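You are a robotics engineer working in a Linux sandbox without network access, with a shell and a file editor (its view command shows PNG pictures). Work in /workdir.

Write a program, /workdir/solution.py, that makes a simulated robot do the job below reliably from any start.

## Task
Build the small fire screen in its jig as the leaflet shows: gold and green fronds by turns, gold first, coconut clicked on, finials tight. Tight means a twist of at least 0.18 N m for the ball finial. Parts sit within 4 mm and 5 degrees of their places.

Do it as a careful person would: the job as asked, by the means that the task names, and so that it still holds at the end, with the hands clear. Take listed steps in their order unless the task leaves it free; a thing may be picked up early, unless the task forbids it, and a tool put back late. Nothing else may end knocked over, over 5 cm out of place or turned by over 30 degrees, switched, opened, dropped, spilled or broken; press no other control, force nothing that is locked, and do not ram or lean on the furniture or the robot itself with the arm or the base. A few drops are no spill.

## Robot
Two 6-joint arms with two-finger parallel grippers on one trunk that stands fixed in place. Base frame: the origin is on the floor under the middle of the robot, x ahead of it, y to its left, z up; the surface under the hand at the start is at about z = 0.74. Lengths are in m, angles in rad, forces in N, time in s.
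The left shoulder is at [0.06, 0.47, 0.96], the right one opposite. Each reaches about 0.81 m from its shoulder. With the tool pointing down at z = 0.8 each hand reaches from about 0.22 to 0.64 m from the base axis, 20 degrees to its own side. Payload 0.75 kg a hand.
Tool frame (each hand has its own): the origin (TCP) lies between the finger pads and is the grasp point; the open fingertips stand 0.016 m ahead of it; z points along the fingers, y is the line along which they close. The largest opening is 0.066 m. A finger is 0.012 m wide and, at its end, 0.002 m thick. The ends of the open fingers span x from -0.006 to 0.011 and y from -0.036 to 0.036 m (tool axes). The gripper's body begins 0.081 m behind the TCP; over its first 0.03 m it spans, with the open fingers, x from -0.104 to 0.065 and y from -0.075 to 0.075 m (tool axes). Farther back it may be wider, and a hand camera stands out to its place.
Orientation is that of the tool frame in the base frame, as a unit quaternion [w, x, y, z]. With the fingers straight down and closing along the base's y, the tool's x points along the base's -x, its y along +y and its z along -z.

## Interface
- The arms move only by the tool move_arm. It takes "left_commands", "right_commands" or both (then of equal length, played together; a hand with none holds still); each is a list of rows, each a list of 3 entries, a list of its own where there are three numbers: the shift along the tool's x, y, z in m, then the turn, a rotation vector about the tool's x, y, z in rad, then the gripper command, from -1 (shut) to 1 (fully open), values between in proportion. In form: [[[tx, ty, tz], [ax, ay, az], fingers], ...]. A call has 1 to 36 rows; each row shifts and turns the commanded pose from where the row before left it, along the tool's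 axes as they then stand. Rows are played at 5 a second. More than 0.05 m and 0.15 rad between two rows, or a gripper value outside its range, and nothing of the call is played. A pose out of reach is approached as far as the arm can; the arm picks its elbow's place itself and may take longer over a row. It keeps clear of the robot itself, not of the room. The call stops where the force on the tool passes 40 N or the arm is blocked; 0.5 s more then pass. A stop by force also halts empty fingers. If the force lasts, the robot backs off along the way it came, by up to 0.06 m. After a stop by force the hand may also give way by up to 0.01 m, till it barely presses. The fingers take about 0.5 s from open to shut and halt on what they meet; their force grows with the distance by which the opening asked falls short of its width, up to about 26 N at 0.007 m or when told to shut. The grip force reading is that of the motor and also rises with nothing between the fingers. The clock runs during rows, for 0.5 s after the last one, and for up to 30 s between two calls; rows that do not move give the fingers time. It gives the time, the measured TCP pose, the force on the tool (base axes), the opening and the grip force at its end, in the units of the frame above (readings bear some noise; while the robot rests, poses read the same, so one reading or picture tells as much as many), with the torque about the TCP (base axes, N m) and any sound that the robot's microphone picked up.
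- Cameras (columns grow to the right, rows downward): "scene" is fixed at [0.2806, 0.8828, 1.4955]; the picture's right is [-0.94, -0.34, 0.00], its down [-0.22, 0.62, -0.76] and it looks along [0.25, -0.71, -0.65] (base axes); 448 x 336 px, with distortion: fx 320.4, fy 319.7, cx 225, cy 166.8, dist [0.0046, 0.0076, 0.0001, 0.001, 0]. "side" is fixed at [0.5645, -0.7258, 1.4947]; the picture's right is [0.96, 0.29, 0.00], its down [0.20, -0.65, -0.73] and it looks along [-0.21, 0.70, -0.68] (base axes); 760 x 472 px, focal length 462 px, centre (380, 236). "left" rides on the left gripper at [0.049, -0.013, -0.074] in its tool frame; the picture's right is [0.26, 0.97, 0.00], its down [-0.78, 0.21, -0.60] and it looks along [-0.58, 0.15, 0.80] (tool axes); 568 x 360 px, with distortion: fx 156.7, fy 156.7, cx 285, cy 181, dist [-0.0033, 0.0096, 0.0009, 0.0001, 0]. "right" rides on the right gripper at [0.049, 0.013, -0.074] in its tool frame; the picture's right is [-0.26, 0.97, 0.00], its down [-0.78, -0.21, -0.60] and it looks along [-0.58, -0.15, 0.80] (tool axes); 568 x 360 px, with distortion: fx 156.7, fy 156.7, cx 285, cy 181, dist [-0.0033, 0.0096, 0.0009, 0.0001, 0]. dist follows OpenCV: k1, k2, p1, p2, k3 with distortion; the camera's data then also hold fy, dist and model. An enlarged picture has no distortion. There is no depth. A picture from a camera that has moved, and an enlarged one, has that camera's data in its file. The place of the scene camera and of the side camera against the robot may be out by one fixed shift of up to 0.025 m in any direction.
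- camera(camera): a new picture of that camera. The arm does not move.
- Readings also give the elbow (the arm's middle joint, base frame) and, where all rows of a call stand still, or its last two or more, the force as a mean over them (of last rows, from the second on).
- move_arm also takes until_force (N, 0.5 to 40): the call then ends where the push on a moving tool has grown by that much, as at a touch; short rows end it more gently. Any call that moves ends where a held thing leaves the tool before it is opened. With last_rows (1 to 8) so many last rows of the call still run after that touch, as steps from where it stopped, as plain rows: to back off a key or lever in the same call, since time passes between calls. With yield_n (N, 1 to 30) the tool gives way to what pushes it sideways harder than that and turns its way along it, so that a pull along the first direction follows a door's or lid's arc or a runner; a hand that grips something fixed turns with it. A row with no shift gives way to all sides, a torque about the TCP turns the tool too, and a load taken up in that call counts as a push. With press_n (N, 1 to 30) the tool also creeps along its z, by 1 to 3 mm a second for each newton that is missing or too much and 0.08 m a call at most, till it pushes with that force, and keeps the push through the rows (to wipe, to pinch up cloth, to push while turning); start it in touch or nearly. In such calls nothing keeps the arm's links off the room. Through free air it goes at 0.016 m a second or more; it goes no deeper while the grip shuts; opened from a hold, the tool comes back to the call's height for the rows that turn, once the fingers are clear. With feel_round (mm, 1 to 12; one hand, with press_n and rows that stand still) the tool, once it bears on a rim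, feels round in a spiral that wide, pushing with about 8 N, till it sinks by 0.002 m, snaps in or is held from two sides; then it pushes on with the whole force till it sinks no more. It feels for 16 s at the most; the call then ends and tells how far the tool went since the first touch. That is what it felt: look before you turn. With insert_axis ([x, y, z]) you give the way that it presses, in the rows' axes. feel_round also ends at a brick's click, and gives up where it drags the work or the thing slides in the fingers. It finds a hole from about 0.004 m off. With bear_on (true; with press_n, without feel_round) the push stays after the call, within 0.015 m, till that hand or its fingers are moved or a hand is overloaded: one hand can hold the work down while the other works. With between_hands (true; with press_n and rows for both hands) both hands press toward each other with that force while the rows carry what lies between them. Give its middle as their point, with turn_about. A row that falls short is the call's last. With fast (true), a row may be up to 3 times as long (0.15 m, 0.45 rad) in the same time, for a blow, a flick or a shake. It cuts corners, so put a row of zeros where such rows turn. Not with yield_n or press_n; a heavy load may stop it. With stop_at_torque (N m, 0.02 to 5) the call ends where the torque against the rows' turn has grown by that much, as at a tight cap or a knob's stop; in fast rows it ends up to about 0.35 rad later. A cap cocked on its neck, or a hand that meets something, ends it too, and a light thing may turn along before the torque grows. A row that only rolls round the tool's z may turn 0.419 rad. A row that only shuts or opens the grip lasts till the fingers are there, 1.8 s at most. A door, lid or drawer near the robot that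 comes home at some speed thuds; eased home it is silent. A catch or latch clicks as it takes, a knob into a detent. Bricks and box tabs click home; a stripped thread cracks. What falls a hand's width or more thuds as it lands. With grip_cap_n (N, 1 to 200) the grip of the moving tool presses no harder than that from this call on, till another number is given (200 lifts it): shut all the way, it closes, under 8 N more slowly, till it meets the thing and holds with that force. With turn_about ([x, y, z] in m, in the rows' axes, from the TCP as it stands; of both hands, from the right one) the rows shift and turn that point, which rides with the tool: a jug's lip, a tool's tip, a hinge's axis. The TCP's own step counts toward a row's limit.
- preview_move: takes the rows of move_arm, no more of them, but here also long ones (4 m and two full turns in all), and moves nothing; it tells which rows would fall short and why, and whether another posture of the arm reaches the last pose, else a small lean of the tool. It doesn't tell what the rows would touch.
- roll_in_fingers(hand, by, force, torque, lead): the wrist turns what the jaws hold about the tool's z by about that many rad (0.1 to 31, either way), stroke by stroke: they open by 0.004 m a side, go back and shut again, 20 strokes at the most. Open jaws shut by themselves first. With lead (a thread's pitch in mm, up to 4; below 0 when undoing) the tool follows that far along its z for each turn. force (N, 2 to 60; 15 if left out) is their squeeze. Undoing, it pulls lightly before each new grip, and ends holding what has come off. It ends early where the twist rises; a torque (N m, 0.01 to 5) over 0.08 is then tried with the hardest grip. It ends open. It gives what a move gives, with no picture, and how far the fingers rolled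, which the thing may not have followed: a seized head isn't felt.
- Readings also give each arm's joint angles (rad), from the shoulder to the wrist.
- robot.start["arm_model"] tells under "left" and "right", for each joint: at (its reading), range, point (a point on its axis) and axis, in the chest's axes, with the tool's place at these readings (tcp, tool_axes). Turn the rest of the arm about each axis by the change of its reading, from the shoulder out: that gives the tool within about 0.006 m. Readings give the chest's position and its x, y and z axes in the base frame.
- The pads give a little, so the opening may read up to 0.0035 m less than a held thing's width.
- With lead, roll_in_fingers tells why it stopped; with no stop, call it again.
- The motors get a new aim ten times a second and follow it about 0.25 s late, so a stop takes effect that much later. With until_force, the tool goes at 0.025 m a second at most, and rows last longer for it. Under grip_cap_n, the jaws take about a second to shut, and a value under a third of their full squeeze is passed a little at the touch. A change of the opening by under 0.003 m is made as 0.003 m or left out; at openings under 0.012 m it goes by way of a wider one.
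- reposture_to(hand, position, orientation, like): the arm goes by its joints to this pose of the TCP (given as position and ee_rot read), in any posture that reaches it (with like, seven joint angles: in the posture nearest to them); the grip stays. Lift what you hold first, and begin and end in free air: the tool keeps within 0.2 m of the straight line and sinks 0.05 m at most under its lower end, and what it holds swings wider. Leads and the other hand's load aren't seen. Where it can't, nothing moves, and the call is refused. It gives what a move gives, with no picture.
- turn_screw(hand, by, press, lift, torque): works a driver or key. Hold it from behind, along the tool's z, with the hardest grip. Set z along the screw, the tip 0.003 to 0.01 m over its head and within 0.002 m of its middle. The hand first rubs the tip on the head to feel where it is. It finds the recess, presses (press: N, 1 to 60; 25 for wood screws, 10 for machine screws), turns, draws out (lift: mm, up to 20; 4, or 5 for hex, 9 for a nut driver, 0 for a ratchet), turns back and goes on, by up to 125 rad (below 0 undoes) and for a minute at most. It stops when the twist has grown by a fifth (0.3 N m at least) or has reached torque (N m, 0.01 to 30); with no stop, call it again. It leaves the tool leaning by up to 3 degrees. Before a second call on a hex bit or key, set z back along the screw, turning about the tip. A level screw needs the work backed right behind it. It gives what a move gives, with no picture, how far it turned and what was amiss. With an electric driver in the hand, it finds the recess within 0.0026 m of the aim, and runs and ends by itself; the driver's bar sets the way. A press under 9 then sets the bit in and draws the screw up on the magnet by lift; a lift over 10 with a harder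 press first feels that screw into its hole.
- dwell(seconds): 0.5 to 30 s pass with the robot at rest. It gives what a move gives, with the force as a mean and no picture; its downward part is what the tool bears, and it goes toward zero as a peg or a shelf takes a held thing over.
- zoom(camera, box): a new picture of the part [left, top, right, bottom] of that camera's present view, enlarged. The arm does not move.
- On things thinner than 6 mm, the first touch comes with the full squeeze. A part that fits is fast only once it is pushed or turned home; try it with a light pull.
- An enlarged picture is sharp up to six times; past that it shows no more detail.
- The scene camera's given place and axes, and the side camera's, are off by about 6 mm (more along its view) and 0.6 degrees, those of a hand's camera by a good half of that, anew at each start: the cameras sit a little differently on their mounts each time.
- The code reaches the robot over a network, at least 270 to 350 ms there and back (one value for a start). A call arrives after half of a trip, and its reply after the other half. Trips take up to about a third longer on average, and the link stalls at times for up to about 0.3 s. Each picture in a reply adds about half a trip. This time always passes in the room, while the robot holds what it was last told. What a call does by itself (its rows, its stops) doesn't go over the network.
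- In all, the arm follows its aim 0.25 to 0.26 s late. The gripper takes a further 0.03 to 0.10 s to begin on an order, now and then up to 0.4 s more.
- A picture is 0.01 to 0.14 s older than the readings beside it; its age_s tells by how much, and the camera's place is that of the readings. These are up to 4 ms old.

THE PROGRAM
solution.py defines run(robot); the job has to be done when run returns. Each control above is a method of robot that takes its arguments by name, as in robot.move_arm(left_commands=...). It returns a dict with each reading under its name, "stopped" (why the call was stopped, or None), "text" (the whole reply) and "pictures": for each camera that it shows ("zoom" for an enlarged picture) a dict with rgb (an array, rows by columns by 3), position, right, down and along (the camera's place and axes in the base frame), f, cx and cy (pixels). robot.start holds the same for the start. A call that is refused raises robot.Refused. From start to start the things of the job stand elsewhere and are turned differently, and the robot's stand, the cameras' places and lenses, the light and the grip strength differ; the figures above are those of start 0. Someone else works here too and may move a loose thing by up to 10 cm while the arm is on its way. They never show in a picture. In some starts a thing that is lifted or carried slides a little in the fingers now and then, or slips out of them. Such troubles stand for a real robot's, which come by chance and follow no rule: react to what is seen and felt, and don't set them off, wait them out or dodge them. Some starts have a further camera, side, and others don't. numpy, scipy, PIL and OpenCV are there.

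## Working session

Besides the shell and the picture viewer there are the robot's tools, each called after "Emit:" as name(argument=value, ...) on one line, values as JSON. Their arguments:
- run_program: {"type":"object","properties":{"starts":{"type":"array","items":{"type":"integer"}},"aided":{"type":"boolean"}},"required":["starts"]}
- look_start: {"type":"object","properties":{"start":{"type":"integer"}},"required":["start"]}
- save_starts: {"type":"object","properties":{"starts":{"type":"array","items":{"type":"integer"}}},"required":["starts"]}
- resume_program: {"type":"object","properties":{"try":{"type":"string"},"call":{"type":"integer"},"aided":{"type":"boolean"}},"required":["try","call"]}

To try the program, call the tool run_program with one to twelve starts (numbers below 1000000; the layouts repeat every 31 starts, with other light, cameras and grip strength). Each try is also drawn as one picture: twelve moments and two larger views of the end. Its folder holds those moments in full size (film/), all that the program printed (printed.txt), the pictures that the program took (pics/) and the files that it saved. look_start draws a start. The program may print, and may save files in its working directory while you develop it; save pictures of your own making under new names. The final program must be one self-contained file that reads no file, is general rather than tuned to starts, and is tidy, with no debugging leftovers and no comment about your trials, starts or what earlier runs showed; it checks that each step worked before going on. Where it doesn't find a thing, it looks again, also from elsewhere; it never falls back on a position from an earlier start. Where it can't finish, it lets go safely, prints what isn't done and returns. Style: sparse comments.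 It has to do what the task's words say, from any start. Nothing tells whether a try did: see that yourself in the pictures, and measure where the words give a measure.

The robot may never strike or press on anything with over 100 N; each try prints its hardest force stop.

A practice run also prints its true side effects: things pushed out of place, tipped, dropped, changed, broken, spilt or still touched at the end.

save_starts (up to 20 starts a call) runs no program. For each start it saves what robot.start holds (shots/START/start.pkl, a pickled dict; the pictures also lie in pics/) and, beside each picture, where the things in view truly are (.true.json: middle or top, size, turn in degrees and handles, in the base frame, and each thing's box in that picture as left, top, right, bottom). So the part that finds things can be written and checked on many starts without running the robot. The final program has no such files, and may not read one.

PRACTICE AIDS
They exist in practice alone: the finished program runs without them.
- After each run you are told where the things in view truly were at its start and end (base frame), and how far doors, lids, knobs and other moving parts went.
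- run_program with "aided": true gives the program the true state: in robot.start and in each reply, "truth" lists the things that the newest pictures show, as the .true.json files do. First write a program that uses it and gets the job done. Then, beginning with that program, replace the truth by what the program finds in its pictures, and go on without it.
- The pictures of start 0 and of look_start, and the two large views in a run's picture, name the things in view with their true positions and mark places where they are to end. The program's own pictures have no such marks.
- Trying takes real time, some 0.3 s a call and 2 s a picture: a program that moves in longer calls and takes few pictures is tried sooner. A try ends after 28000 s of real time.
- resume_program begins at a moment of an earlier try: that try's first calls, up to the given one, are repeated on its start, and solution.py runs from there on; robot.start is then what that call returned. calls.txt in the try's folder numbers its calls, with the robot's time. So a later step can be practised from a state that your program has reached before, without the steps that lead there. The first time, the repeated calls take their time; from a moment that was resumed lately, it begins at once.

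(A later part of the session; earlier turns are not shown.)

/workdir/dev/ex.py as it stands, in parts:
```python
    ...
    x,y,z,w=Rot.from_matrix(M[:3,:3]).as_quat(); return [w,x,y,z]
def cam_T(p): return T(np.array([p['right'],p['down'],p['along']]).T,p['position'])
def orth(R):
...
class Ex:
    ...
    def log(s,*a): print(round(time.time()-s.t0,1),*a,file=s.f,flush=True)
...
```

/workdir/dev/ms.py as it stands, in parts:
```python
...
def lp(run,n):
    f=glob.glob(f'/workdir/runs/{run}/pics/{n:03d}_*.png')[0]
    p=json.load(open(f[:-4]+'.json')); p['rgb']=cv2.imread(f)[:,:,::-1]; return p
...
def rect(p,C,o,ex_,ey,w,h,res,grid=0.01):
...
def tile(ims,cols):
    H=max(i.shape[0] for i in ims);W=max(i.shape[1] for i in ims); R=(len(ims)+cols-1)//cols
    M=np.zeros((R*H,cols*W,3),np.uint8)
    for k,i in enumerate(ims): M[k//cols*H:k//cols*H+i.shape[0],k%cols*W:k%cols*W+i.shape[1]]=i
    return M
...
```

View /workdir/v/a.png

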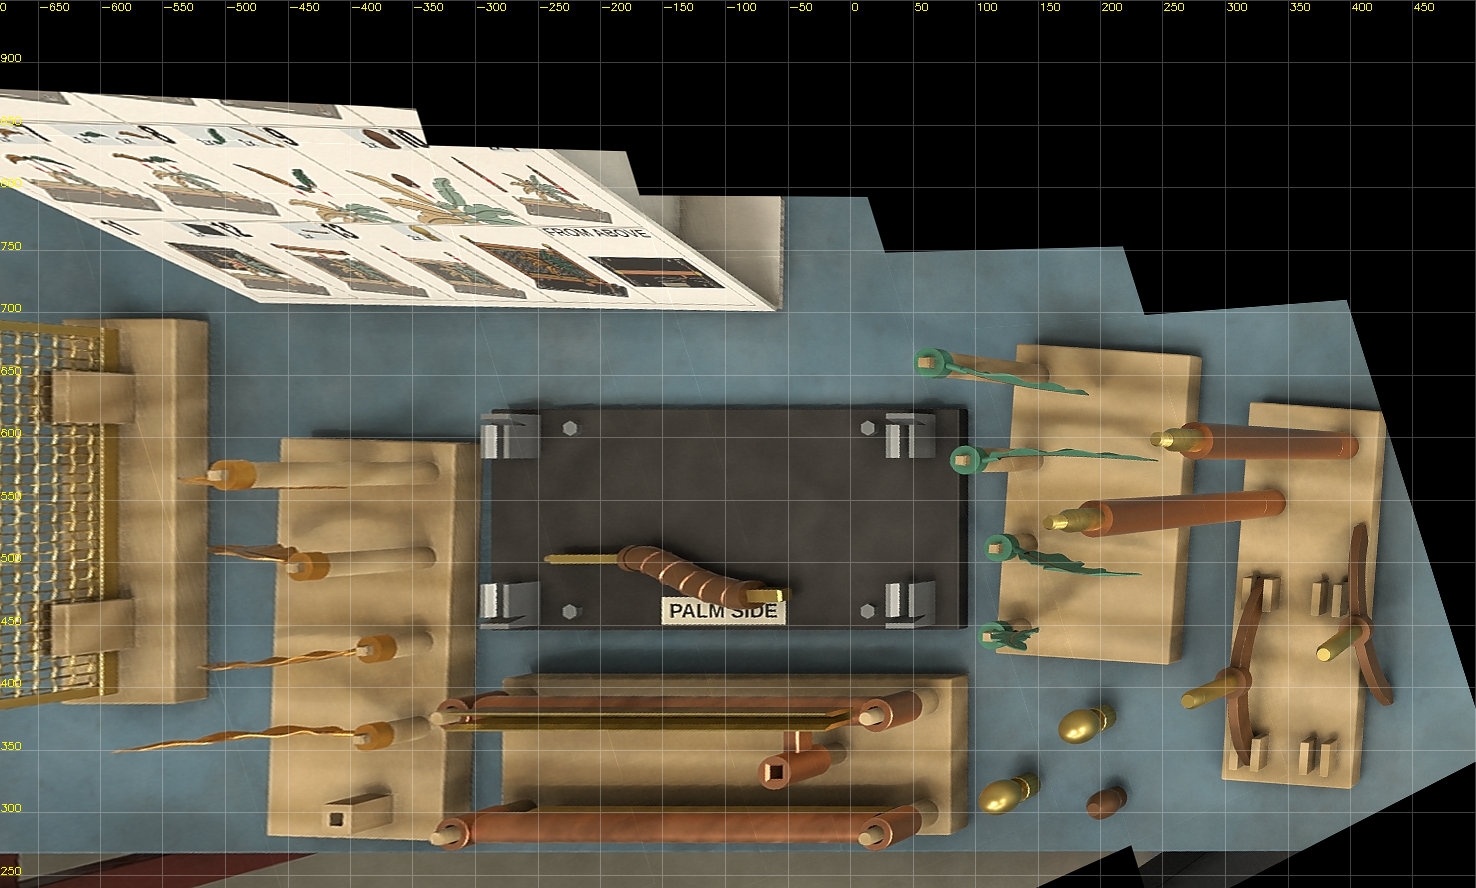

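View /workdir/v/b.png

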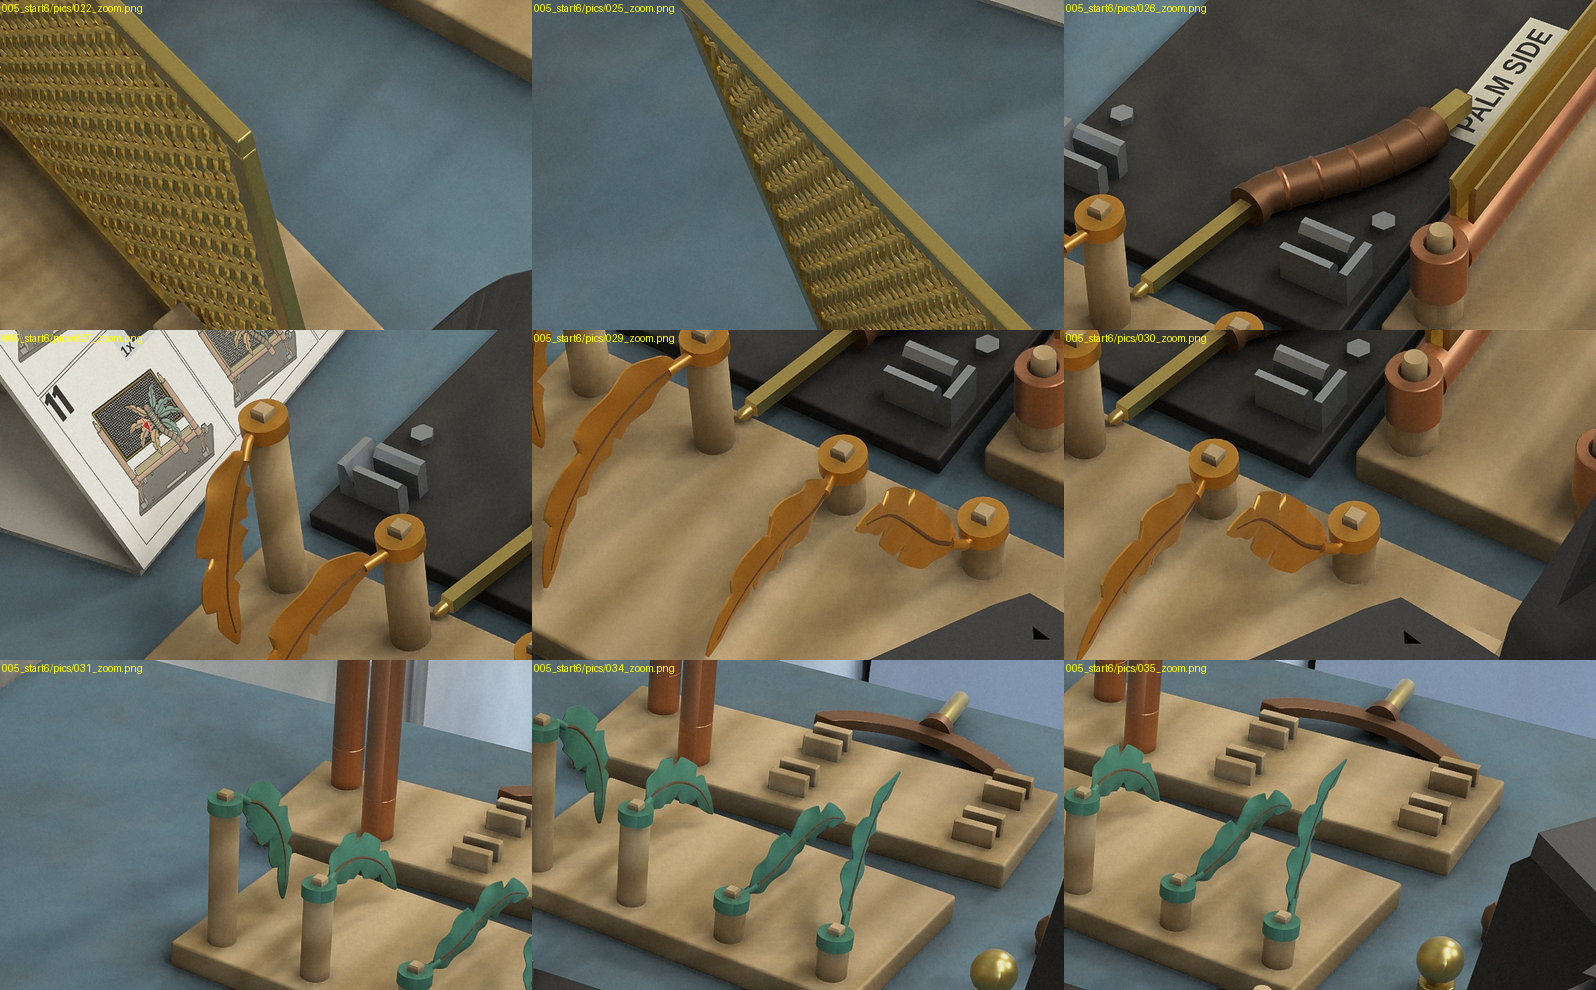

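```bash
mkdir -p /workdir/src; cd /workdir/src; cat > a_geom.py <<'E'
"""Builds the small fire screen in its jig with two arms, guided by shape models fitted to the pictures."""
import itertools

import cv2
import numpy as np
from scipy.spatial.transform import Rotation

TABLE_Z = 0.74
MM = 0.001
DEG = np.pi / 180
EX, EY, EZ = np.eye(3)
OTHER, TABLE, WOOD, DARK, STEEL, WHITE, COPPER, BRASS, BRONZE, GOLD, GREEN, ROBOT, MESH = range(13)


# ---------------------------------------------------------------- geometry

def norm(v):
    return np.sqrt(np.sum(np.square(v), axis=-1))


def unit(v):
    return np.asarray(v, float) / (norm(v)[..., None] + 1e-12)


def cross(a, b):
    a, b = np.asarray(a), np.asarray(b)
    return a[..., [1, 2, 0]] * b[..., [2, 0, 1]] - a[..., [2, 0, 1]] * b[..., [1, 2, 0]]


def wrap(a):
    return (a + np.pi) % (2 * np.pi) - np.pi


def rot(w):
    return cv2.Rodrigues(np.array(w, float))[0]


def rotvec(R):
    return Rotation.from_matrix(R[..., :3, :3]).as_rotvec()


def axis_rot(axis, a):
    a = np.asarray(a, float)
    i, j = (axis + 1) % 3, (axis + 2) % 3
    R = np.zeros(a.shape + (3, 3))
    R[..., axis, axis] = 1
    R[..., i, i] = R[..., j, j] = np.cos(a)
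    R[..., j, i] = np.sin(a)
    R[..., i, j] = -R[..., j, i]
    return R


def rx(a):
    return axis_rot(0, a)


def ry(a):
    return axis_rot(1, a)


def rz(a):
    return axis_rot(2, a)


def pose(R=np.eye(3), p=(0, 0, 0)):
    R, p = np.asarray(R), np.asarray(p)
    M = np.zeros(np.broadcast_shapes(R.shape[:-2], p.shape[:-1]) + (4, 4))
    M[..., :3, :3], M[..., :3, 3], M[..., 3, 3] = R, p, 1
    return M


def shift(x=0.0, y=0.0, z=0.0):
    return pose(p=(x, y, z))


def inv(M):
    Rt = np.swapaxes(M[..., :3, :3], -1, -2)
    return pose(Rt, -(Rt @ M[..., :3, 3:])[..., 0])


def apply(M, X):
    X = np.asarray(X)
    if M.ndim == 2:
        return X @ M[:3, :3].T + M[:3, 3]
    return X @ np.swapaxes(M[..., :3, :3], -1, -2) + M[..., None, :3, 3]


def square_up(R):
    u, _, vt = np.linalg.svd(R)
    return u @ vt


def turn_about(w, point):
    R = rot(w)
    return pose(R, point - R @ point)


def yaw_of(M):
    return np.arctan2(M[1, 0] - M[0, 1], M[0, 0] + M[1, 1])


def tilt_of(M):
    return np.arccos(np.clip(M[2, 2], -1, 1))


def blend(A, B, t):
    return pose(rot(t * rotvec(B[:3, :3] @ A[:3, :3].T)) @ A[:3, :3], (1 - t) * A[:3, 3] + t * B[:3, 3])


# ---------------------------------------------------------------- shapes (given in mm)

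class Loft:
    """A solid spanned by rings of equally many corners; convex between neighbouring rings."""

    def __init__(self, rings, material, weight=1.0):
        self.rings, self.material, self.weight = np.array(rings, float), material, weight

    def at(self, x=0, y=0, z=0, R=np.eye(3)):
        return Loft(self.rings @ R.T + [x, y, z], self.material, self.weight)

    def normals(self):
        r = self.rings
        nxt, mid = np.roll(r, -1, 1), r.mean(1, keepdims=True)
        side = unit(cross(nxt[1:] - r[:-1], r[1:] - nxt[:-1]))
        cap = unit(cross(r - mid, nxt - mid).sum(1))
        sense = np.sign(np.sum(cap[1:] * np.diff(mid[:, 0], axis=0)))
        return side * sense, cap * sense

    def edges(self):
        r, (side, cap) = self.rings, self.normals()
        faces = np.concatenate([0 * side[:1] - cap[0], side, 0 * side[:1] + cap[-1]])
        along = np.stack([r[:-1], r[1:], np.roll(side, 1, 1), side], 2).reshape(-1, 4, 3)
        around = np.stack([r, np.roll(r, -1, 1), faces[:-1], faces[1:]], 2).reshape(-1, 4, 3)
        return np.concatenate([along, around])

    def cells(self):
        side, cap = self.normals()
        for i in range(len(side)):
            corners = self.rings[i:i + 2].reshape(-1, 3) * MM
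            if np.ptp(corners @ cap[i]) > 0.05 * MM:
                n = np.concatenate([side[i], [-cap[i], cap[i + 1]]])
                yield np.column_stack([n, (corners @ n.T).max(0)]), corners, self.material


SIDES = 18


def ring(r, centre, n=SIDES):
    a = np.arange(n) * 2 * np.pi / n
    return 1.007 * r * np.column_stack([np.cos(a), np.sin(a), 0 * a]) + centre


def lathe(material, *profile, n=SIDES, weight=1.0):
    return Loft([ring(r, (0, 0, z), n) for r, z in profile], material, weight)


def rod(material, r, z0, z1, **options):
    return lathe(material, (r, z0), (r, z1), **options)


def square(material, *profile):
    return Loft([[(h, h, z), (-h, h, z), (-h, -h, z), (h, -h, z)] for h, z in profile], material)


def prism(material, axis, ends, outline, weight=1.0):
    return Loft([np.insert(np.array(outline, float), axis, e, axis=1) for e in ends], material, weight)


def box(material, x0, x1, y0, y1, z0, z1, weight=1.0):
    return prism(material, 2, (z0, z1), [(x0, y0), (x1, y0), (x1, y1), (x0, y1)], weight)


def slab(material, hx, hy, z0, z1, weight=1.0):
    return box(material, -hx, hx, -hy, hy, z0, z1, weight)


def mirrored(axis, *lofts):
    return [*lofts] + [s.at(R=np.diag(1 - 2 * np.eye(3)[axis])) for s in lofts]


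class Shape:
    """Edges for fitting to pictures and convex cells for sight lines and clearances, in m."""

    def __init__(self, lofts):
        edges = [s.edges() for s in lofts]
        counts = [len(e) for e in edges]
        e = np.concatenate(edges)
        self.a, self.b, self.n1, self.n2 = e[:, 0] * MM, e[:, 1] * MM, e[:, 2], e[:, 3]
        self.material = np.repeat([s.material for s in lofts], counts)
        self.weight = np.repeat([s.weight for s in lofts], counts)
        self.sharp = np.sum(self.n1 * self.n2, 1) < np.cos(50 * DEG)
        self.d1, self.d2 = np.sum(self.n1 * self.a, 1), np.sum(self.n2 * self.a, 1)
        planes, corners, materials = zip(*[c for s in lofts for c in s.cells()])
        self.planes = np.array([p[np.arange(SIDES + 2) % len(p)] for p in planes])
        self.low, self.high = np.array([c.min(0) for c in corners]), np.array([c.max(0) for c in corners])
        self.centre = (self.low + self.high) / 2
        self.radius = np.array([norm(c - m).max() for c, m in zip(corners, self.centre)])
        self.cell_material = np.array(materials)
        self.corners = np.concatenate(corners)
        self.middle = (self.low.min(0) + self.high.max(0)) / 2
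        self.half = (self.high.max(0) - self.low.min(0)) / 2
        self.reach = norm(self.corners - self.middle).max()

    def outline(self, eye):
        """Edges that show from this point, and for each whether it borders on the background."""
        f1, f2 = self.n1 @ eye > self.d1, self.n2 @ eye > self.d2
        index = np.flatnonzero(((f1 != f2) | (f1 & self.sharp)) & (self.weight > 0))
        return index, (f1 != f2)[index]

    def cast(self, eye, rays, grow=0.0):
        """Distance along unit rays to the first hit, and the material there."""
        depth, material = np.full(len(rays), np.inf), np.zeros(len(rays), int)
        with np.errstate(divide='ignore', invalid='ignore'):
            t0, t1 = ((self.middle + s * (self.half + grow + 1e-4) - eye) / rays for s in (-1, 1))
            near = np.flatnonzero(np.maximum(np.minimum(t0, t1).max(1), 0) < np.maximum(t0, t1).min(1))
            to = self.centre - eye
            i, c = np.nonzero((rays[near] @ to.T) ** 2 > np.sum(to * to, 1) - (self.radius + 2 * abs(grow)) ** 2)
            if len(i) == 0:
                return depth, material
            i = near[i]
            rate = (self.planes[c, :, :3] @ rays[i, :, None])[..., 0]
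            t = (self.planes[..., 3] + grow - self.planes[..., :3] @ eye)[c] / rate
        enter = np.where(rate < 0, t, -np.inf).max(1)
        hit = np.flatnonzero((enter < np.where(rate >= 0, t, np.inf).min(1)) & (enter > 0))
        hit = hit[np.argsort(-enter[hit])]
        depth[i[hit]], material[i[hit]] = enter[hit], self.cell_material[c[hit]]
        return depth, material

    def distance(self, X, limit):
        """Roughly the signed distance of points from the solid, capped at limit."""
        limit = np.broadcast_to(limit, len(X))
        out = np.array(limit, float)
        near = np.flatnonzero((np.abs(X - self.middle) - self.half).max(1) < limit)
        Y = X[near]
        d2 = np.sum(Y * Y, 1)[:, None] - 2 * Y @ self.centre.T + np.sum(self.centre ** 2, 1)
        i, c = np.nonzero(d2 < (self.radius + limit[near, None]) ** 2)
        boxed = norm(np.maximum(np.maximum(self.low[c] - Y[i], Y[i] - self.high[c]), 0))
        keep = boxed < limit[near[i]]
        i, c, boxed = i[keep], c[keep], boxed[keep]
        d = ((self.planes[c, :, :3] @ Y[i, :, None])[..., 0] - self.planes[c, :, 3]).max(1)
        np.minimum.at(out, near[i], np.where(boxed > 0, np.maximum(d, boxed), d))
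        return out
E
cat > b_models.py <<'E'
def jig_shape():
    side = prism(STEEL, 0, (49.5, 75.0), [(5.6, 10), (10.6, 10), (10.6, 25.0), (9.5, 25.0), (5.6, 20.0)])
    end = prism(STEEL, 1, np.array([-1, 1]) * 10.6, [(76.0, 10), (84.5, 10), (84.5, 30.0), (81.0, 30.0), (76.0, 17.0)])
    bolt = rod(STEEL, 5.3, 10, 13.5, weight=1 / 2).at(74.0, 120.0)
    corner = [s.at(y=160) for s in mirrored(1, side) + [end]] + [bolt]
    return [slab(DARK, 90.0, 190.0, 0, 10.0), slab(WHITE, 12.0, 50.0, 9, 10.3).at(-74.0),
            *mirrored(0, *mirrored(1, *corner))]


def rail_rack_shape():
    posts = [rod(WOOD, 10.0, 18, 38, weight=1 / 2), rod(WOOD, 5.0, 38, 66.0)]
    return [slab(WOOD, 64.0, 179.0, 0, 18).at(0.0, 0.0), rod(WOOD, 8.0, 18, 34, weight=1 / 2).at(2.0, -88.0),
            *mirrored(0, *mirrored(1, *[s.at(45, 160) for s in posts]))]


def frond_posts():
    return [s.at(x) for x, top in FROND_POSTS
            for s in (rod(WOOD, 9, 18, top, weight=1 / 2), square(WOOD, (3.2, top), (3.2, top + 11.0)))]


def gold_rack_shape():
    return [box(WOOD, -193.0, 126.0, -19.0, 117.0, 0, 18), slab(WOOD, 12.0, 12.0, 18, 44.0).at(-168.0, 30.0),
            *frond_posts()]


def green_rack_shape():
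    return [box(WOOD, -123.0, 124.0, -117.0, 19.0, 0, 18), *frond_posts()]


def foot_rack_shape():
    cleats = mirrored(1, slab(WOOD, 12.0, 3.0, 18, 30.0, weight=1 / 2).at(63.0, 8.6))
    cleats = mirrored(1, *[s.at(y=27.5) for s in mirrored(0, *cleats)])
    return [box(WOOD, -245.0, 53.0, -52.0, 52.0, 0, 18), *[s.at(-160.0) for s in cleats],
            *[rod(WOOD, 5, 18, 38, weight=0).at(x, y) for x, y in UPRIGHT_PEGS]]


def panel_rack_shape():
    cheeks = mirrored(1, box(WOOD, 71.0, 111.0, 3.0, 13.0, 18, 48.0, weight=1 / 2))
    return [slab(WOOD, 152.0, 50.0, 0, 18), *mirrored(0, *cheeks)]


def rail_body():
    eye = rod(COPPER, 12.2, 0, 22).at(y=160)
    return [*mirrored(1, eye), rod(COPPER, 10.0, -152, 152).at(z=11, R=rx(90 * DEG))]


def socketed_rail_shape():
    wall = prism(BRASS, 1, np.array([-1, 1]) * 146.0, [(3.0, 18), (5.5, 18), (5.5, 40.0), (5.0, 40.0), (3.0, 33.0)])
    arm = rod(COPPER, 6.0, -34, -5).at(0, -88.0, 11.0, ry(90 * DEG))
    return [*rail_body(), *mirrored(0, wall), arm, rod(COPPER, 12.0, -4.0, 25.0).at(-42.5, -88.0)]


def plain_rail_shape():
    wall = prism(BRASS, 1, np.array([-1, 1]) * 146.0, [(3.0, 4), (5.5, 4), (5.5, -14.0), (5.0, -14.0), (3.0, -7.0)])
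    return [*rail_body(), *mirrored(0, wall)]


def upright_shape():
    r, thread = 6.5, 4.0
    return [rod(COPPER, 11.0, 0, 204.0), lathe(BRASS, (r, 203), (r, 221.0), (4.5, 225.0)),
            lathe(BRASS, (thread, 224), (thread, 233.0), (2.8, 235))]


def finial_shape():
    r, z = 13.5, 27.5
    ball = [(r * np.sin(a), z - r * np.cos(a)) for a in np.arange(30, 180, 16) * DEG]
    return [rod(BRASS, 10.0, 0, 10.0), lathe(BRASS, (9.0, 10), (7.0, 17), weight=0), lathe(BRASS, *ball)]


def coconut_shape():
    return [rod(BRONZE, 9.0, 0, 7.0),
            lathe(BRONZE, (8.0, 7), (10.5, 11), (11.0, 15), (10.4, 19), (8.3, 23), (5.0, 27.0))]


def panel_shape():
    w, h, t, bar = 146, 202, 2.3, 8.0
    return [slab(BRASS, w, t, 0, bar), slab(BRASS, w, t, h - bar, h), slab(MESH, w - 2, 1, 2, h - 2, weight=0),
            *mirrored(0, box(BRASS, w - bar, w, -t, t, 0, h))]


FROND_POSTS = [(102, 108), (34, 72), (-34, 36), (-102, 36)]
UPRIGHT_PEGS = [(-25, 27.5), (25, -27.5)]
E
cat > c_view.py <<'E'
# ---------------------------------------------------------------- pictures

def colour_features(rgb):
    """Log brightness, red against blue, and green against both."""
    mix = np.array([[0.3, 0.5, 0.2], [1, 0, -1], [-0.5, 1, -0.5]], np.float32)
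    return cv2.transform(np.log(rgb.astype(np.float32) + 12), mix)


def camera_pose(picture):
    return pose(square_up(np.column_stack([picture[k] for k in ('right', 'down', 'along')])), picture['position'])


class View:
    def __init__(self, picture, camera):
        self.camera, self.rgb, self.f = camera, picture['rgb'], picture['f']
        self.centre = np.array([picture['cx'], picture['cy']]) - 0.5
        self.size = np.array(self.rgb.shape[1::-1])
        self.features = colour_features(self.rgb)
        self.told = camera_pose(picture)

    def project(self, local):
        return self.centre + self.f * local[..., :2] / np.maximum(local[..., 2:], 1e-4)

    def rays(self, uv):
        xy = (uv - self.centre) / self.f
        return unit(np.concatenate([xy, np.ones_like(xy[..., :1])], -1))

    def inside(self, uv, margin=0):
        return ((uv >= margin) & (uv <= self.size - 1 - margin)).all(-1)

    def read(self, uv, image=None):
        image = self.features if image is None else image
        flat = uv.reshape(len(uv), -1, 2).astype(np.float32)
        out = cv2.remap(image, flat, None, cv2.INTER_LINEAR, borderMode=cv2.BORDER_REPLICATE)
        return out.reshape(uv.shape[:-1] + image.shape[2:])


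def first_hits(solids, eye, rays):
    """Depth, material and index of the solid that each ray meets first; solids are (shape, pose, grow)."""
    depth, material, which = np.full(len(rays), np.inf), np.full(len(rays), OTHER), np.full(len(rays), -1)
    for k, (shape, M, grow) in enumerate(solids):
        to = apply(M, shape.middle) - eye
        outside = to @ to - (shape.reach + 2 * abs(grow)) ** 2
        near = np.flatnonzero(rays @ to > np.sqrt(outside)) if outside > 0 else np.arange(len(rays))
        if len(near):
            d, m = shape.cast((eye - M[:3, 3]) @ M[:3, :3], rays[near] @ M[:3, :3], grow)
            closer = d < depth[near]
            depth[near[closer]], material[near[closer]], which[near[closer]] = d[closer], m[closer], k
    return depth, material, which


class Rows:
    """Equally long arrays under names."""

    def __init__(self, **arrays):
        self.__dict__.update(arrays)

    def __len__(self):
        return len(next(iter(self.__dict__.values())))

    def __getitem__(self, index):
        return Rows(**{k: v[index] for k, v in self.__dict__.items()})

    @staticmethod
    def join(parts):
        return Rows(**{k: np.concatenate([p.__dict__[k] for p in parts]) for k in parts[0].__dict__})


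def edge_points(view, C, shape, M, spacing, most):
    """Points spread along the edges of a shape at pose M, as the camera at C would picture them."""
    local = inv(C) @ M
    eye = inv(local)[:3, 3]
    edge, rim = shape.outline(eye)
    a, b = apply(local, shape.a[edge]), apply(local, shape.b[edge])
    (x0, y0), (x1, y1) = (3 - view.centre) / view.f, (view.size - 4 - view.centre) / view.f
    frustum = np.array([[1, 0, -x0], [-1, 0, x1], [0, 1, -y0], [0, -1, y1]]).T
    da, db = a @ frustum, b @ frustum
    cut = da / (da - db + 1e-15)
    t0, t1 = np.where(da < 0, cut, 0).max(1), np.where(db < 0, cut, 1).min(1)
    keep = (t1 > t0) & ~((da < 0) & (db < 0)).any(1)
    edge, rim, a, b, t0, t1 = (v[keep] for v in (edge, rim, a, b, t0, t1))
    p0, p1 = a + t0[:, None] * (b - a), a + t1[:, None] * (b - a)
    length = norm(view.project(p1) - view.project(p0)) * np.where(rim, 1, 0.6) + 1e-9
    ends = np.cumsum(length)
    spacing = max(spacing, length.sum() / most)
    marks = np.arange(spacing / 2, length.sum() - 1e-6, spacing)
    i = np.searchsorted(ends, marks)
    s = 1 - (ends[i] - marks) / length[i]
    s = s * p0[i, 2] / (s * p0[i, 2] + (1 - s) * p1[i, 2])
    t, edge, rim = t0[i] + s * (t1 - t0)[i], edge[i], rim[i]
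    X = a[i] + t[:, None] * (b - a)[i]
    across = cross(X, (b - a)[i])
    across *= np.where(np.sum(across * ((shape.n1 + shape.n2)[edge] @ local[:3, :3].T), 1) < 0, -1, 1)[:, None]
    return Rows(point=shape.a[edge] + t[:, None] * (shape.b - shape.a)[edge], local=X, uv=view.project(X),
                normal=unit(across[:, :2]), rim=rim, inner=shape.material[edge], weight=shape.weight[edge],
                span=np.full(len(i), spacing), edge=edge, t=t)


def visible_points(view, C, solids, wanted, spacing=5.0, most=400):
    """Unhidden edge points of the wanted solids, with the material expected beside each."""
    parts = []
    for k in wanted:
        p = edge_points(view, C, *solids[k][:2], spacing, most)
        p.solid = np.full(len(p), k)
        parts.append(p)
    p = Rows.join(parts)
    depth = first_hits(solids, C[:3, 3], unit(p.local) @ C[:3, :3].T)[0]
    p = p[depth > norm(p.local) - 0.4 * MM]
    p.outer = first_hits(solids, C[:3, 3], view.rays(p.uv + 2.5 * p.normal) @ C[:3, :3].T)[1]
    return p[(p.outer != MESH) & ((p.outer != ROBOT) | (p.inner != ROBOT))]


def edge_candidates(view, p, reach, colours=None, keep=4):
    """The likeliest places of each edge along its normal, in pixels, and how much each looks like it."""
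    t = np.arange(-reach - 3, reach + 4)
    tangent = p.normal[:, ::-1] * [1, -1]
    line = p.uv[:, None] + t[:, None] * p.normal[:, None]
    lines = [view.read(line + s * tangent[:, None]) for s in (-1.5, 0, 1.5)]
    profile = sum(lines) / 3
    gain = np.array([1, 1.3, 2.5], np.float32)
    slope = norm((profile[:, 2:] - profile[:, :-2]) * gain)[:, 1:-1]
    skew = norm((lines[2] - lines[0])[:, 3:-3] * gain) / 1.5
    before, here, after = slope[:, :-2], slope[:, 1:-1], slope[:, 2:]
    score = (here >= before) * (here > after) * here ** 2 / (here ** 2 + 0.12 ** 2 + 6 * skew ** 2)
    if colours is not None:
        score = score * colours.agreement(profile[:, 1:-5], profile[:, 5:-1], p.inner, p.outer)
    best = np.argsort(-score, 1)[:, :keep]
    before, here, after, score = (np.take_along_axis(v, best, 1) for v in (before, here, after, score))
    return best - reach + np.clip(0.5 * (after - before) / (2 * here - before - after + 1e-9), -0.5, 0.5), score


def edge_rates(view, C, X, normal):
    """Pixel position of world points, and its rate along the normals per twist (turn, shift) of the points."""
    local = apply(inv(C), X)
    z = np.maximum(local[:, 2:], 1e-3)
    pull = np.column_stack([normal, -np.sum(normal * local[:, :2] / z, 1)]) * view.f / z @ C[:3, :3].T
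    return view.project(local), np.column_stack([cross(X, pull), pull])
E
cd ../dev; cat > lib.py <<'E'
import os
os.environ['OPENBLAS_NUM_THREADS']='1'
import glob,pickle,json,re,time,sys
for _f in sorted(glob.glob('/workdir/src/[a-y]_*.py')): exec(compile(open(_f).read(),_f,'exec'))
from ms import tile,rect
def calls(run):
    out=[];f=open(f'/workdir/runs/{run}/calls.pkl','rb')
    try:
        while 1: out.append(pickle.load(f))
    except EOFError: pass
    files=sorted([x for x in glob.glob(f'/workdir/runs/{run}/pics/*.png') if '/000_' not in x],key=lambda s:int(s.split('/')[-1].split('_')[0]))
    k=0;last=None
    for c in out:
        if 'left_position' in c['r']: last=c['r']
        c['last']=last
        if c['name'] in('zoom','camera') and k<len(files): c['file']=files[k];k+=1
    return out
def getview(c):
    p=dict(list(c['r']['pictures'].values())[0]); p['rgb']=np.ascontiguousarray(cv2.imread(c['file'])[:,:,::-1])
    return mkview(p,c['kw']['camera'])
def mkview(p,cam):
    p=dict(p)
    if 'dist' in p:
        K=np.array([[p['f'],0,p['cx']-.5],[0,p['fy'],p['cy']-.5],[0,0,1]]);K2=K.copy();K2[1,1]=p['f']
        p['rgb']=cv2.undistort(p['rgb'],K,np.array(p['dist']),None,K2)
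    v=View(p,cam); v.p=p; return v
def draw(view,p,scale=1,good=None):
    im=cv2.resize(view.rgb[:,:,::-1],None,fx=scale,fy=scale,interpolation=cv2.INTER_CUBIC)
    for k,u in enumerate(p.uv):
        x,y=np.round((u+.5)*scale-.5).astype(int)
        col=((0,255,0) if p.rim[k] else (255,255,0)) if good is None or good[k] else (255,0,255)
        if 0<=y<im.shape[0] and 0<=x<im.shape[1]: im[y:y+1+(scale>1),x:x+1+(scale>1)]=col
    return im
def planar(x,y,yaw,z=TABLE_Z): return pose(rz(yaw),(x,y,z))
def from_truth(tr):
    "rack poses from the true part places"
    g=lambda n:[t for t in tr if t['name']==n]; c=lambda n:np.array(g(n)[0]['centre'])
    out={}
    yaw=(g('plain copper rail')[0]['yaw']+90)*DEG
    out['rail_rack']=planar(*c('plain copper rail')[:2],yaw)@shift(.045)
    for col,sg in(('gold',1),('green',-1)):
        yaw=np.mean([t['yaw']+90 for t in tr if col in t['name']])*DEG
        out[col+'_rack']=planar(*c(f'arching {col} frond')[:2],yaw)@shift(-.035,-sg*.047)
    u=g('copper upright'); out['foot_rack']=planar(*np.mean([t['centre'][:2] for t in u],0),(u[0]['yaw']+90)*DEG)
    out['panel_rack']=planar(*c('brass mesh panel')[:2],g('brass mesh panel')[0]['yaw']*DEG)
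    return out
E
cat > t1.py <<'E'
from lib import *
cs=[c for c in calls('005_start1') if 'file' in c]
ims=[cv2.imread(c['file']) for c in cs[8:17]]
cv2.imwrite('../v/a.png',tile(ims,3))
ims=[]
for s in (6,12,13,1,2,3):
    c=[c for c in calls(f'005_start{s}') if 'file' in c][0]; v=getview(c)
    ims.append(rect(v.p,v.told,(0,0,.75),(0,-1,0),(1,0,0),(-.5,.3),(.24,.8),.0015,.05))
cv2.imwrite('../v/b.png',tile(ims,3))
E
rm -f ../v/*; python3 t1.py
```

```text
(no output)
```

View /workdir/v/a.png

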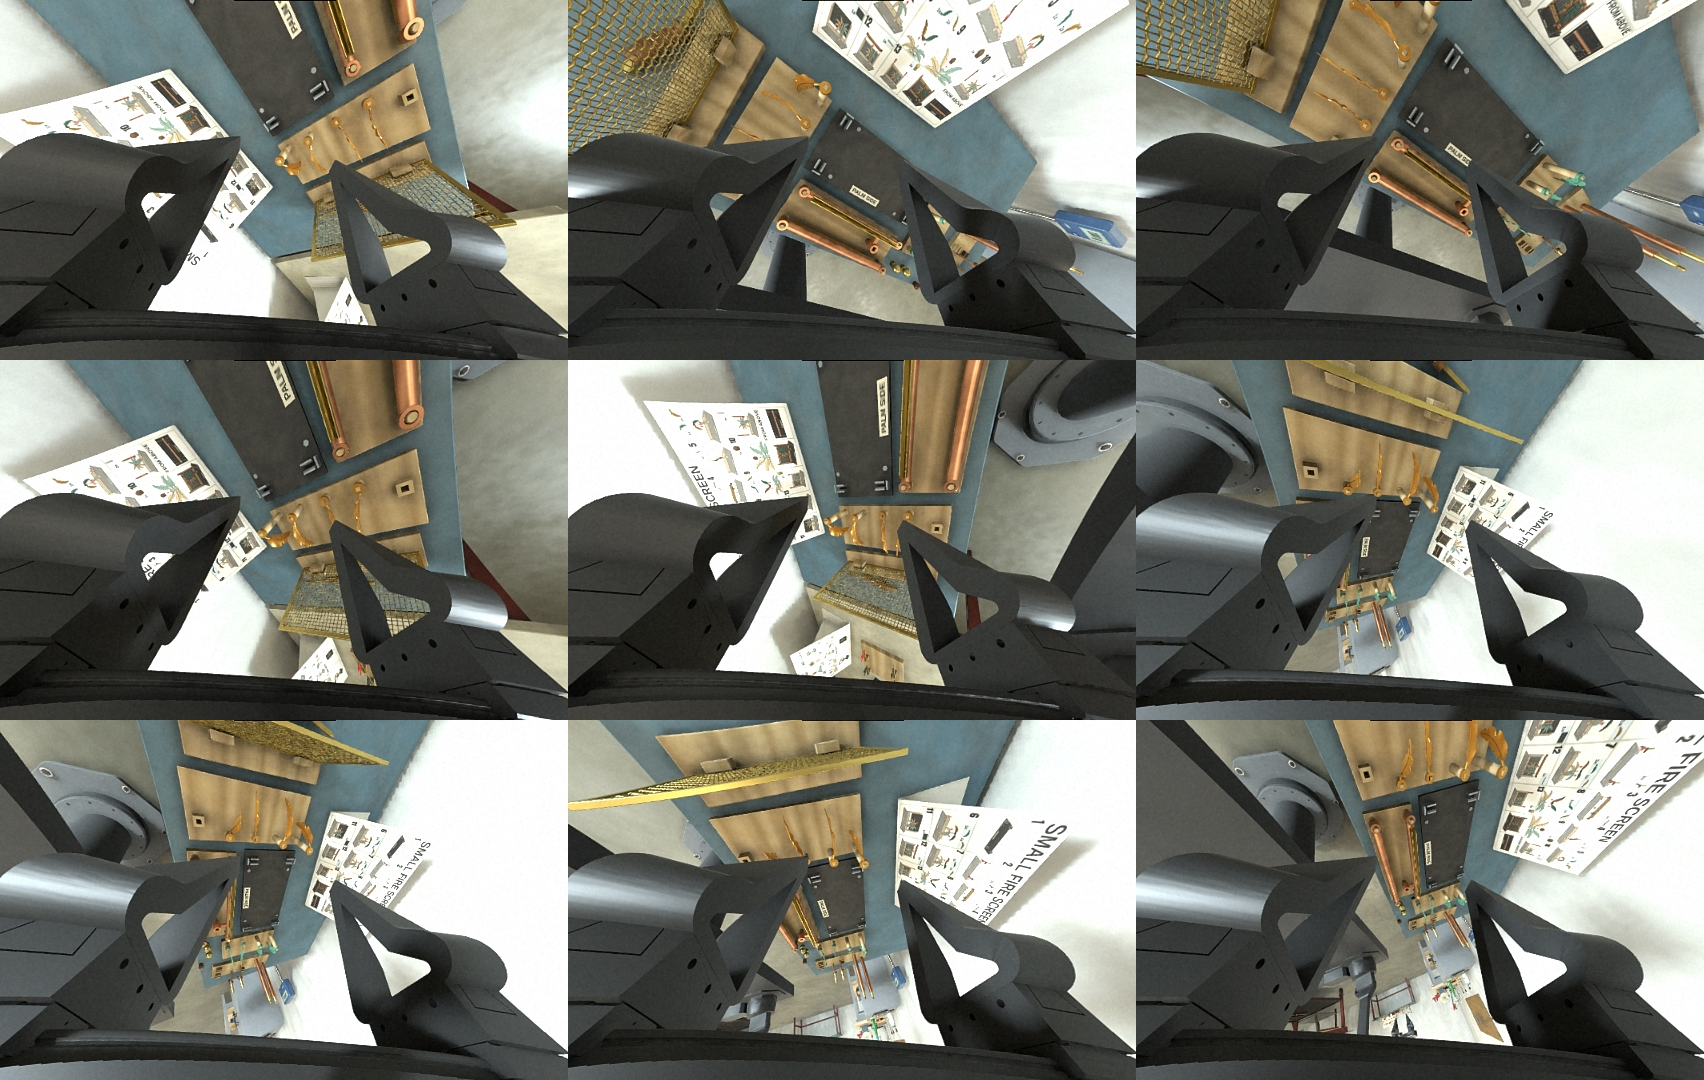

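View /workdir/v/b.png

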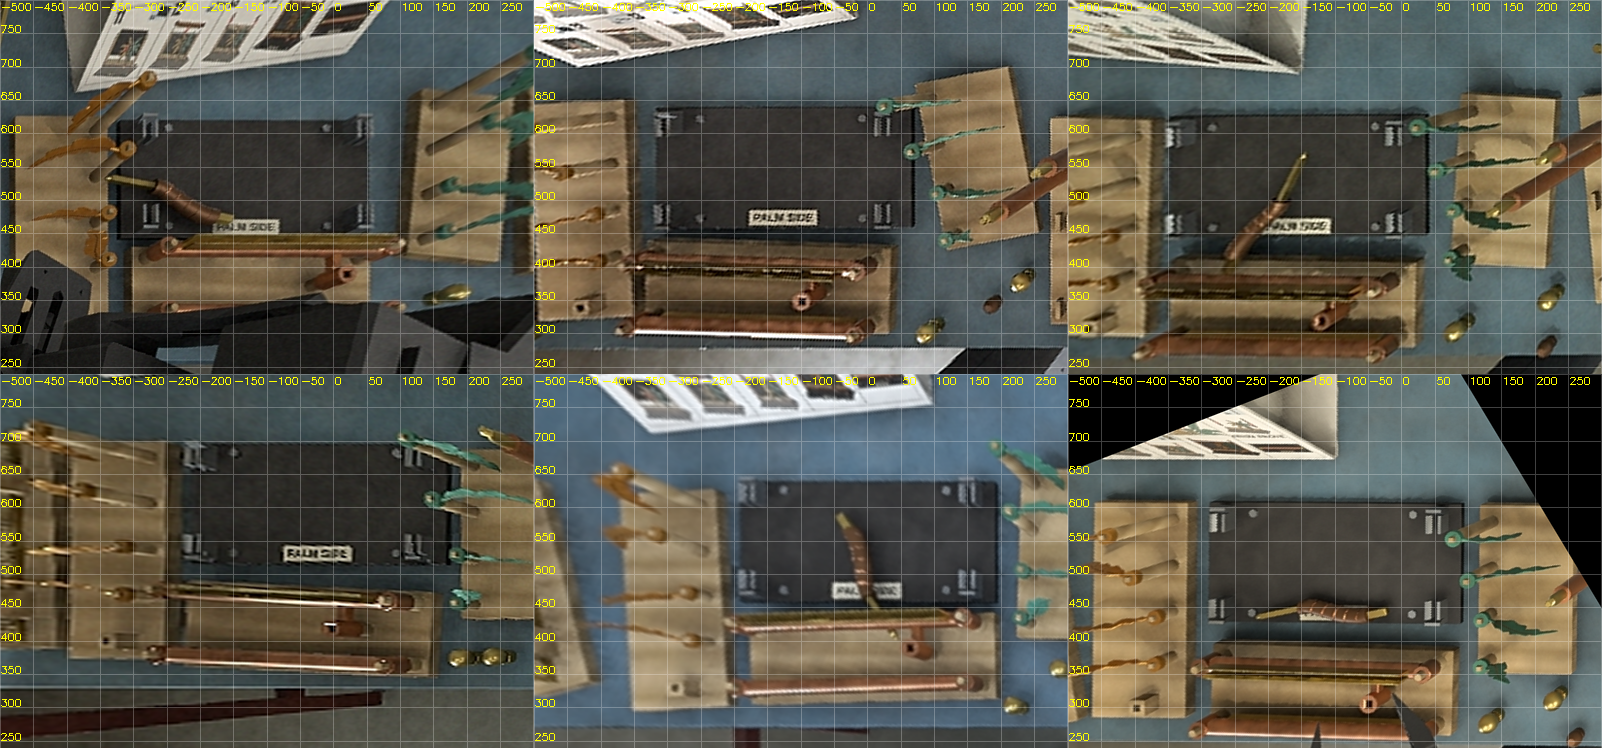

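```bash
cd /workdir/dev; cat > t1.py <<'E'
from lib import *
from ms import lp
ims=[]
def al(n,tip,back,sg):
    p=lp('005_start3',n); s=1.125/p['f']; z=unit(np.array(tip,float)-back); y=sg*np.array([z[1],-z[0]])
    o=np.array(tip)-z*.016/s
    p=dict(p,f=1/s,cx=0,cy=0)
    return rect(p,pose(p=(0,0,-1)),(*(o*s),0),(*z,0),(*y,0),(-.21,.03),(-.115,.085),.0003,.01)
ims=[al(7,(452,286),(100,193),1),al(10,(457,277),(100,191),1)]
cv2.imwrite('../v/a.png',tile(ims,2))
cs=[c for c in calls('005_start3') if 'file' in c and c['kw']['camera']=='right']
print([c['last']['right_grip_width'] for c in cs])
cv2.imwrite('../v/b.png',tile([cv2.imread(cs[k]['file']) for k in (0,4,8,1,5,9)],3))
E
rm -f ../v/*; python3 t1.py
```

```text
[0.0661, 0.0661, 0.0502, 0.0502, 0.0331, 0.0331, 0.0171, 0.0171, 0.0, 0.0]
```

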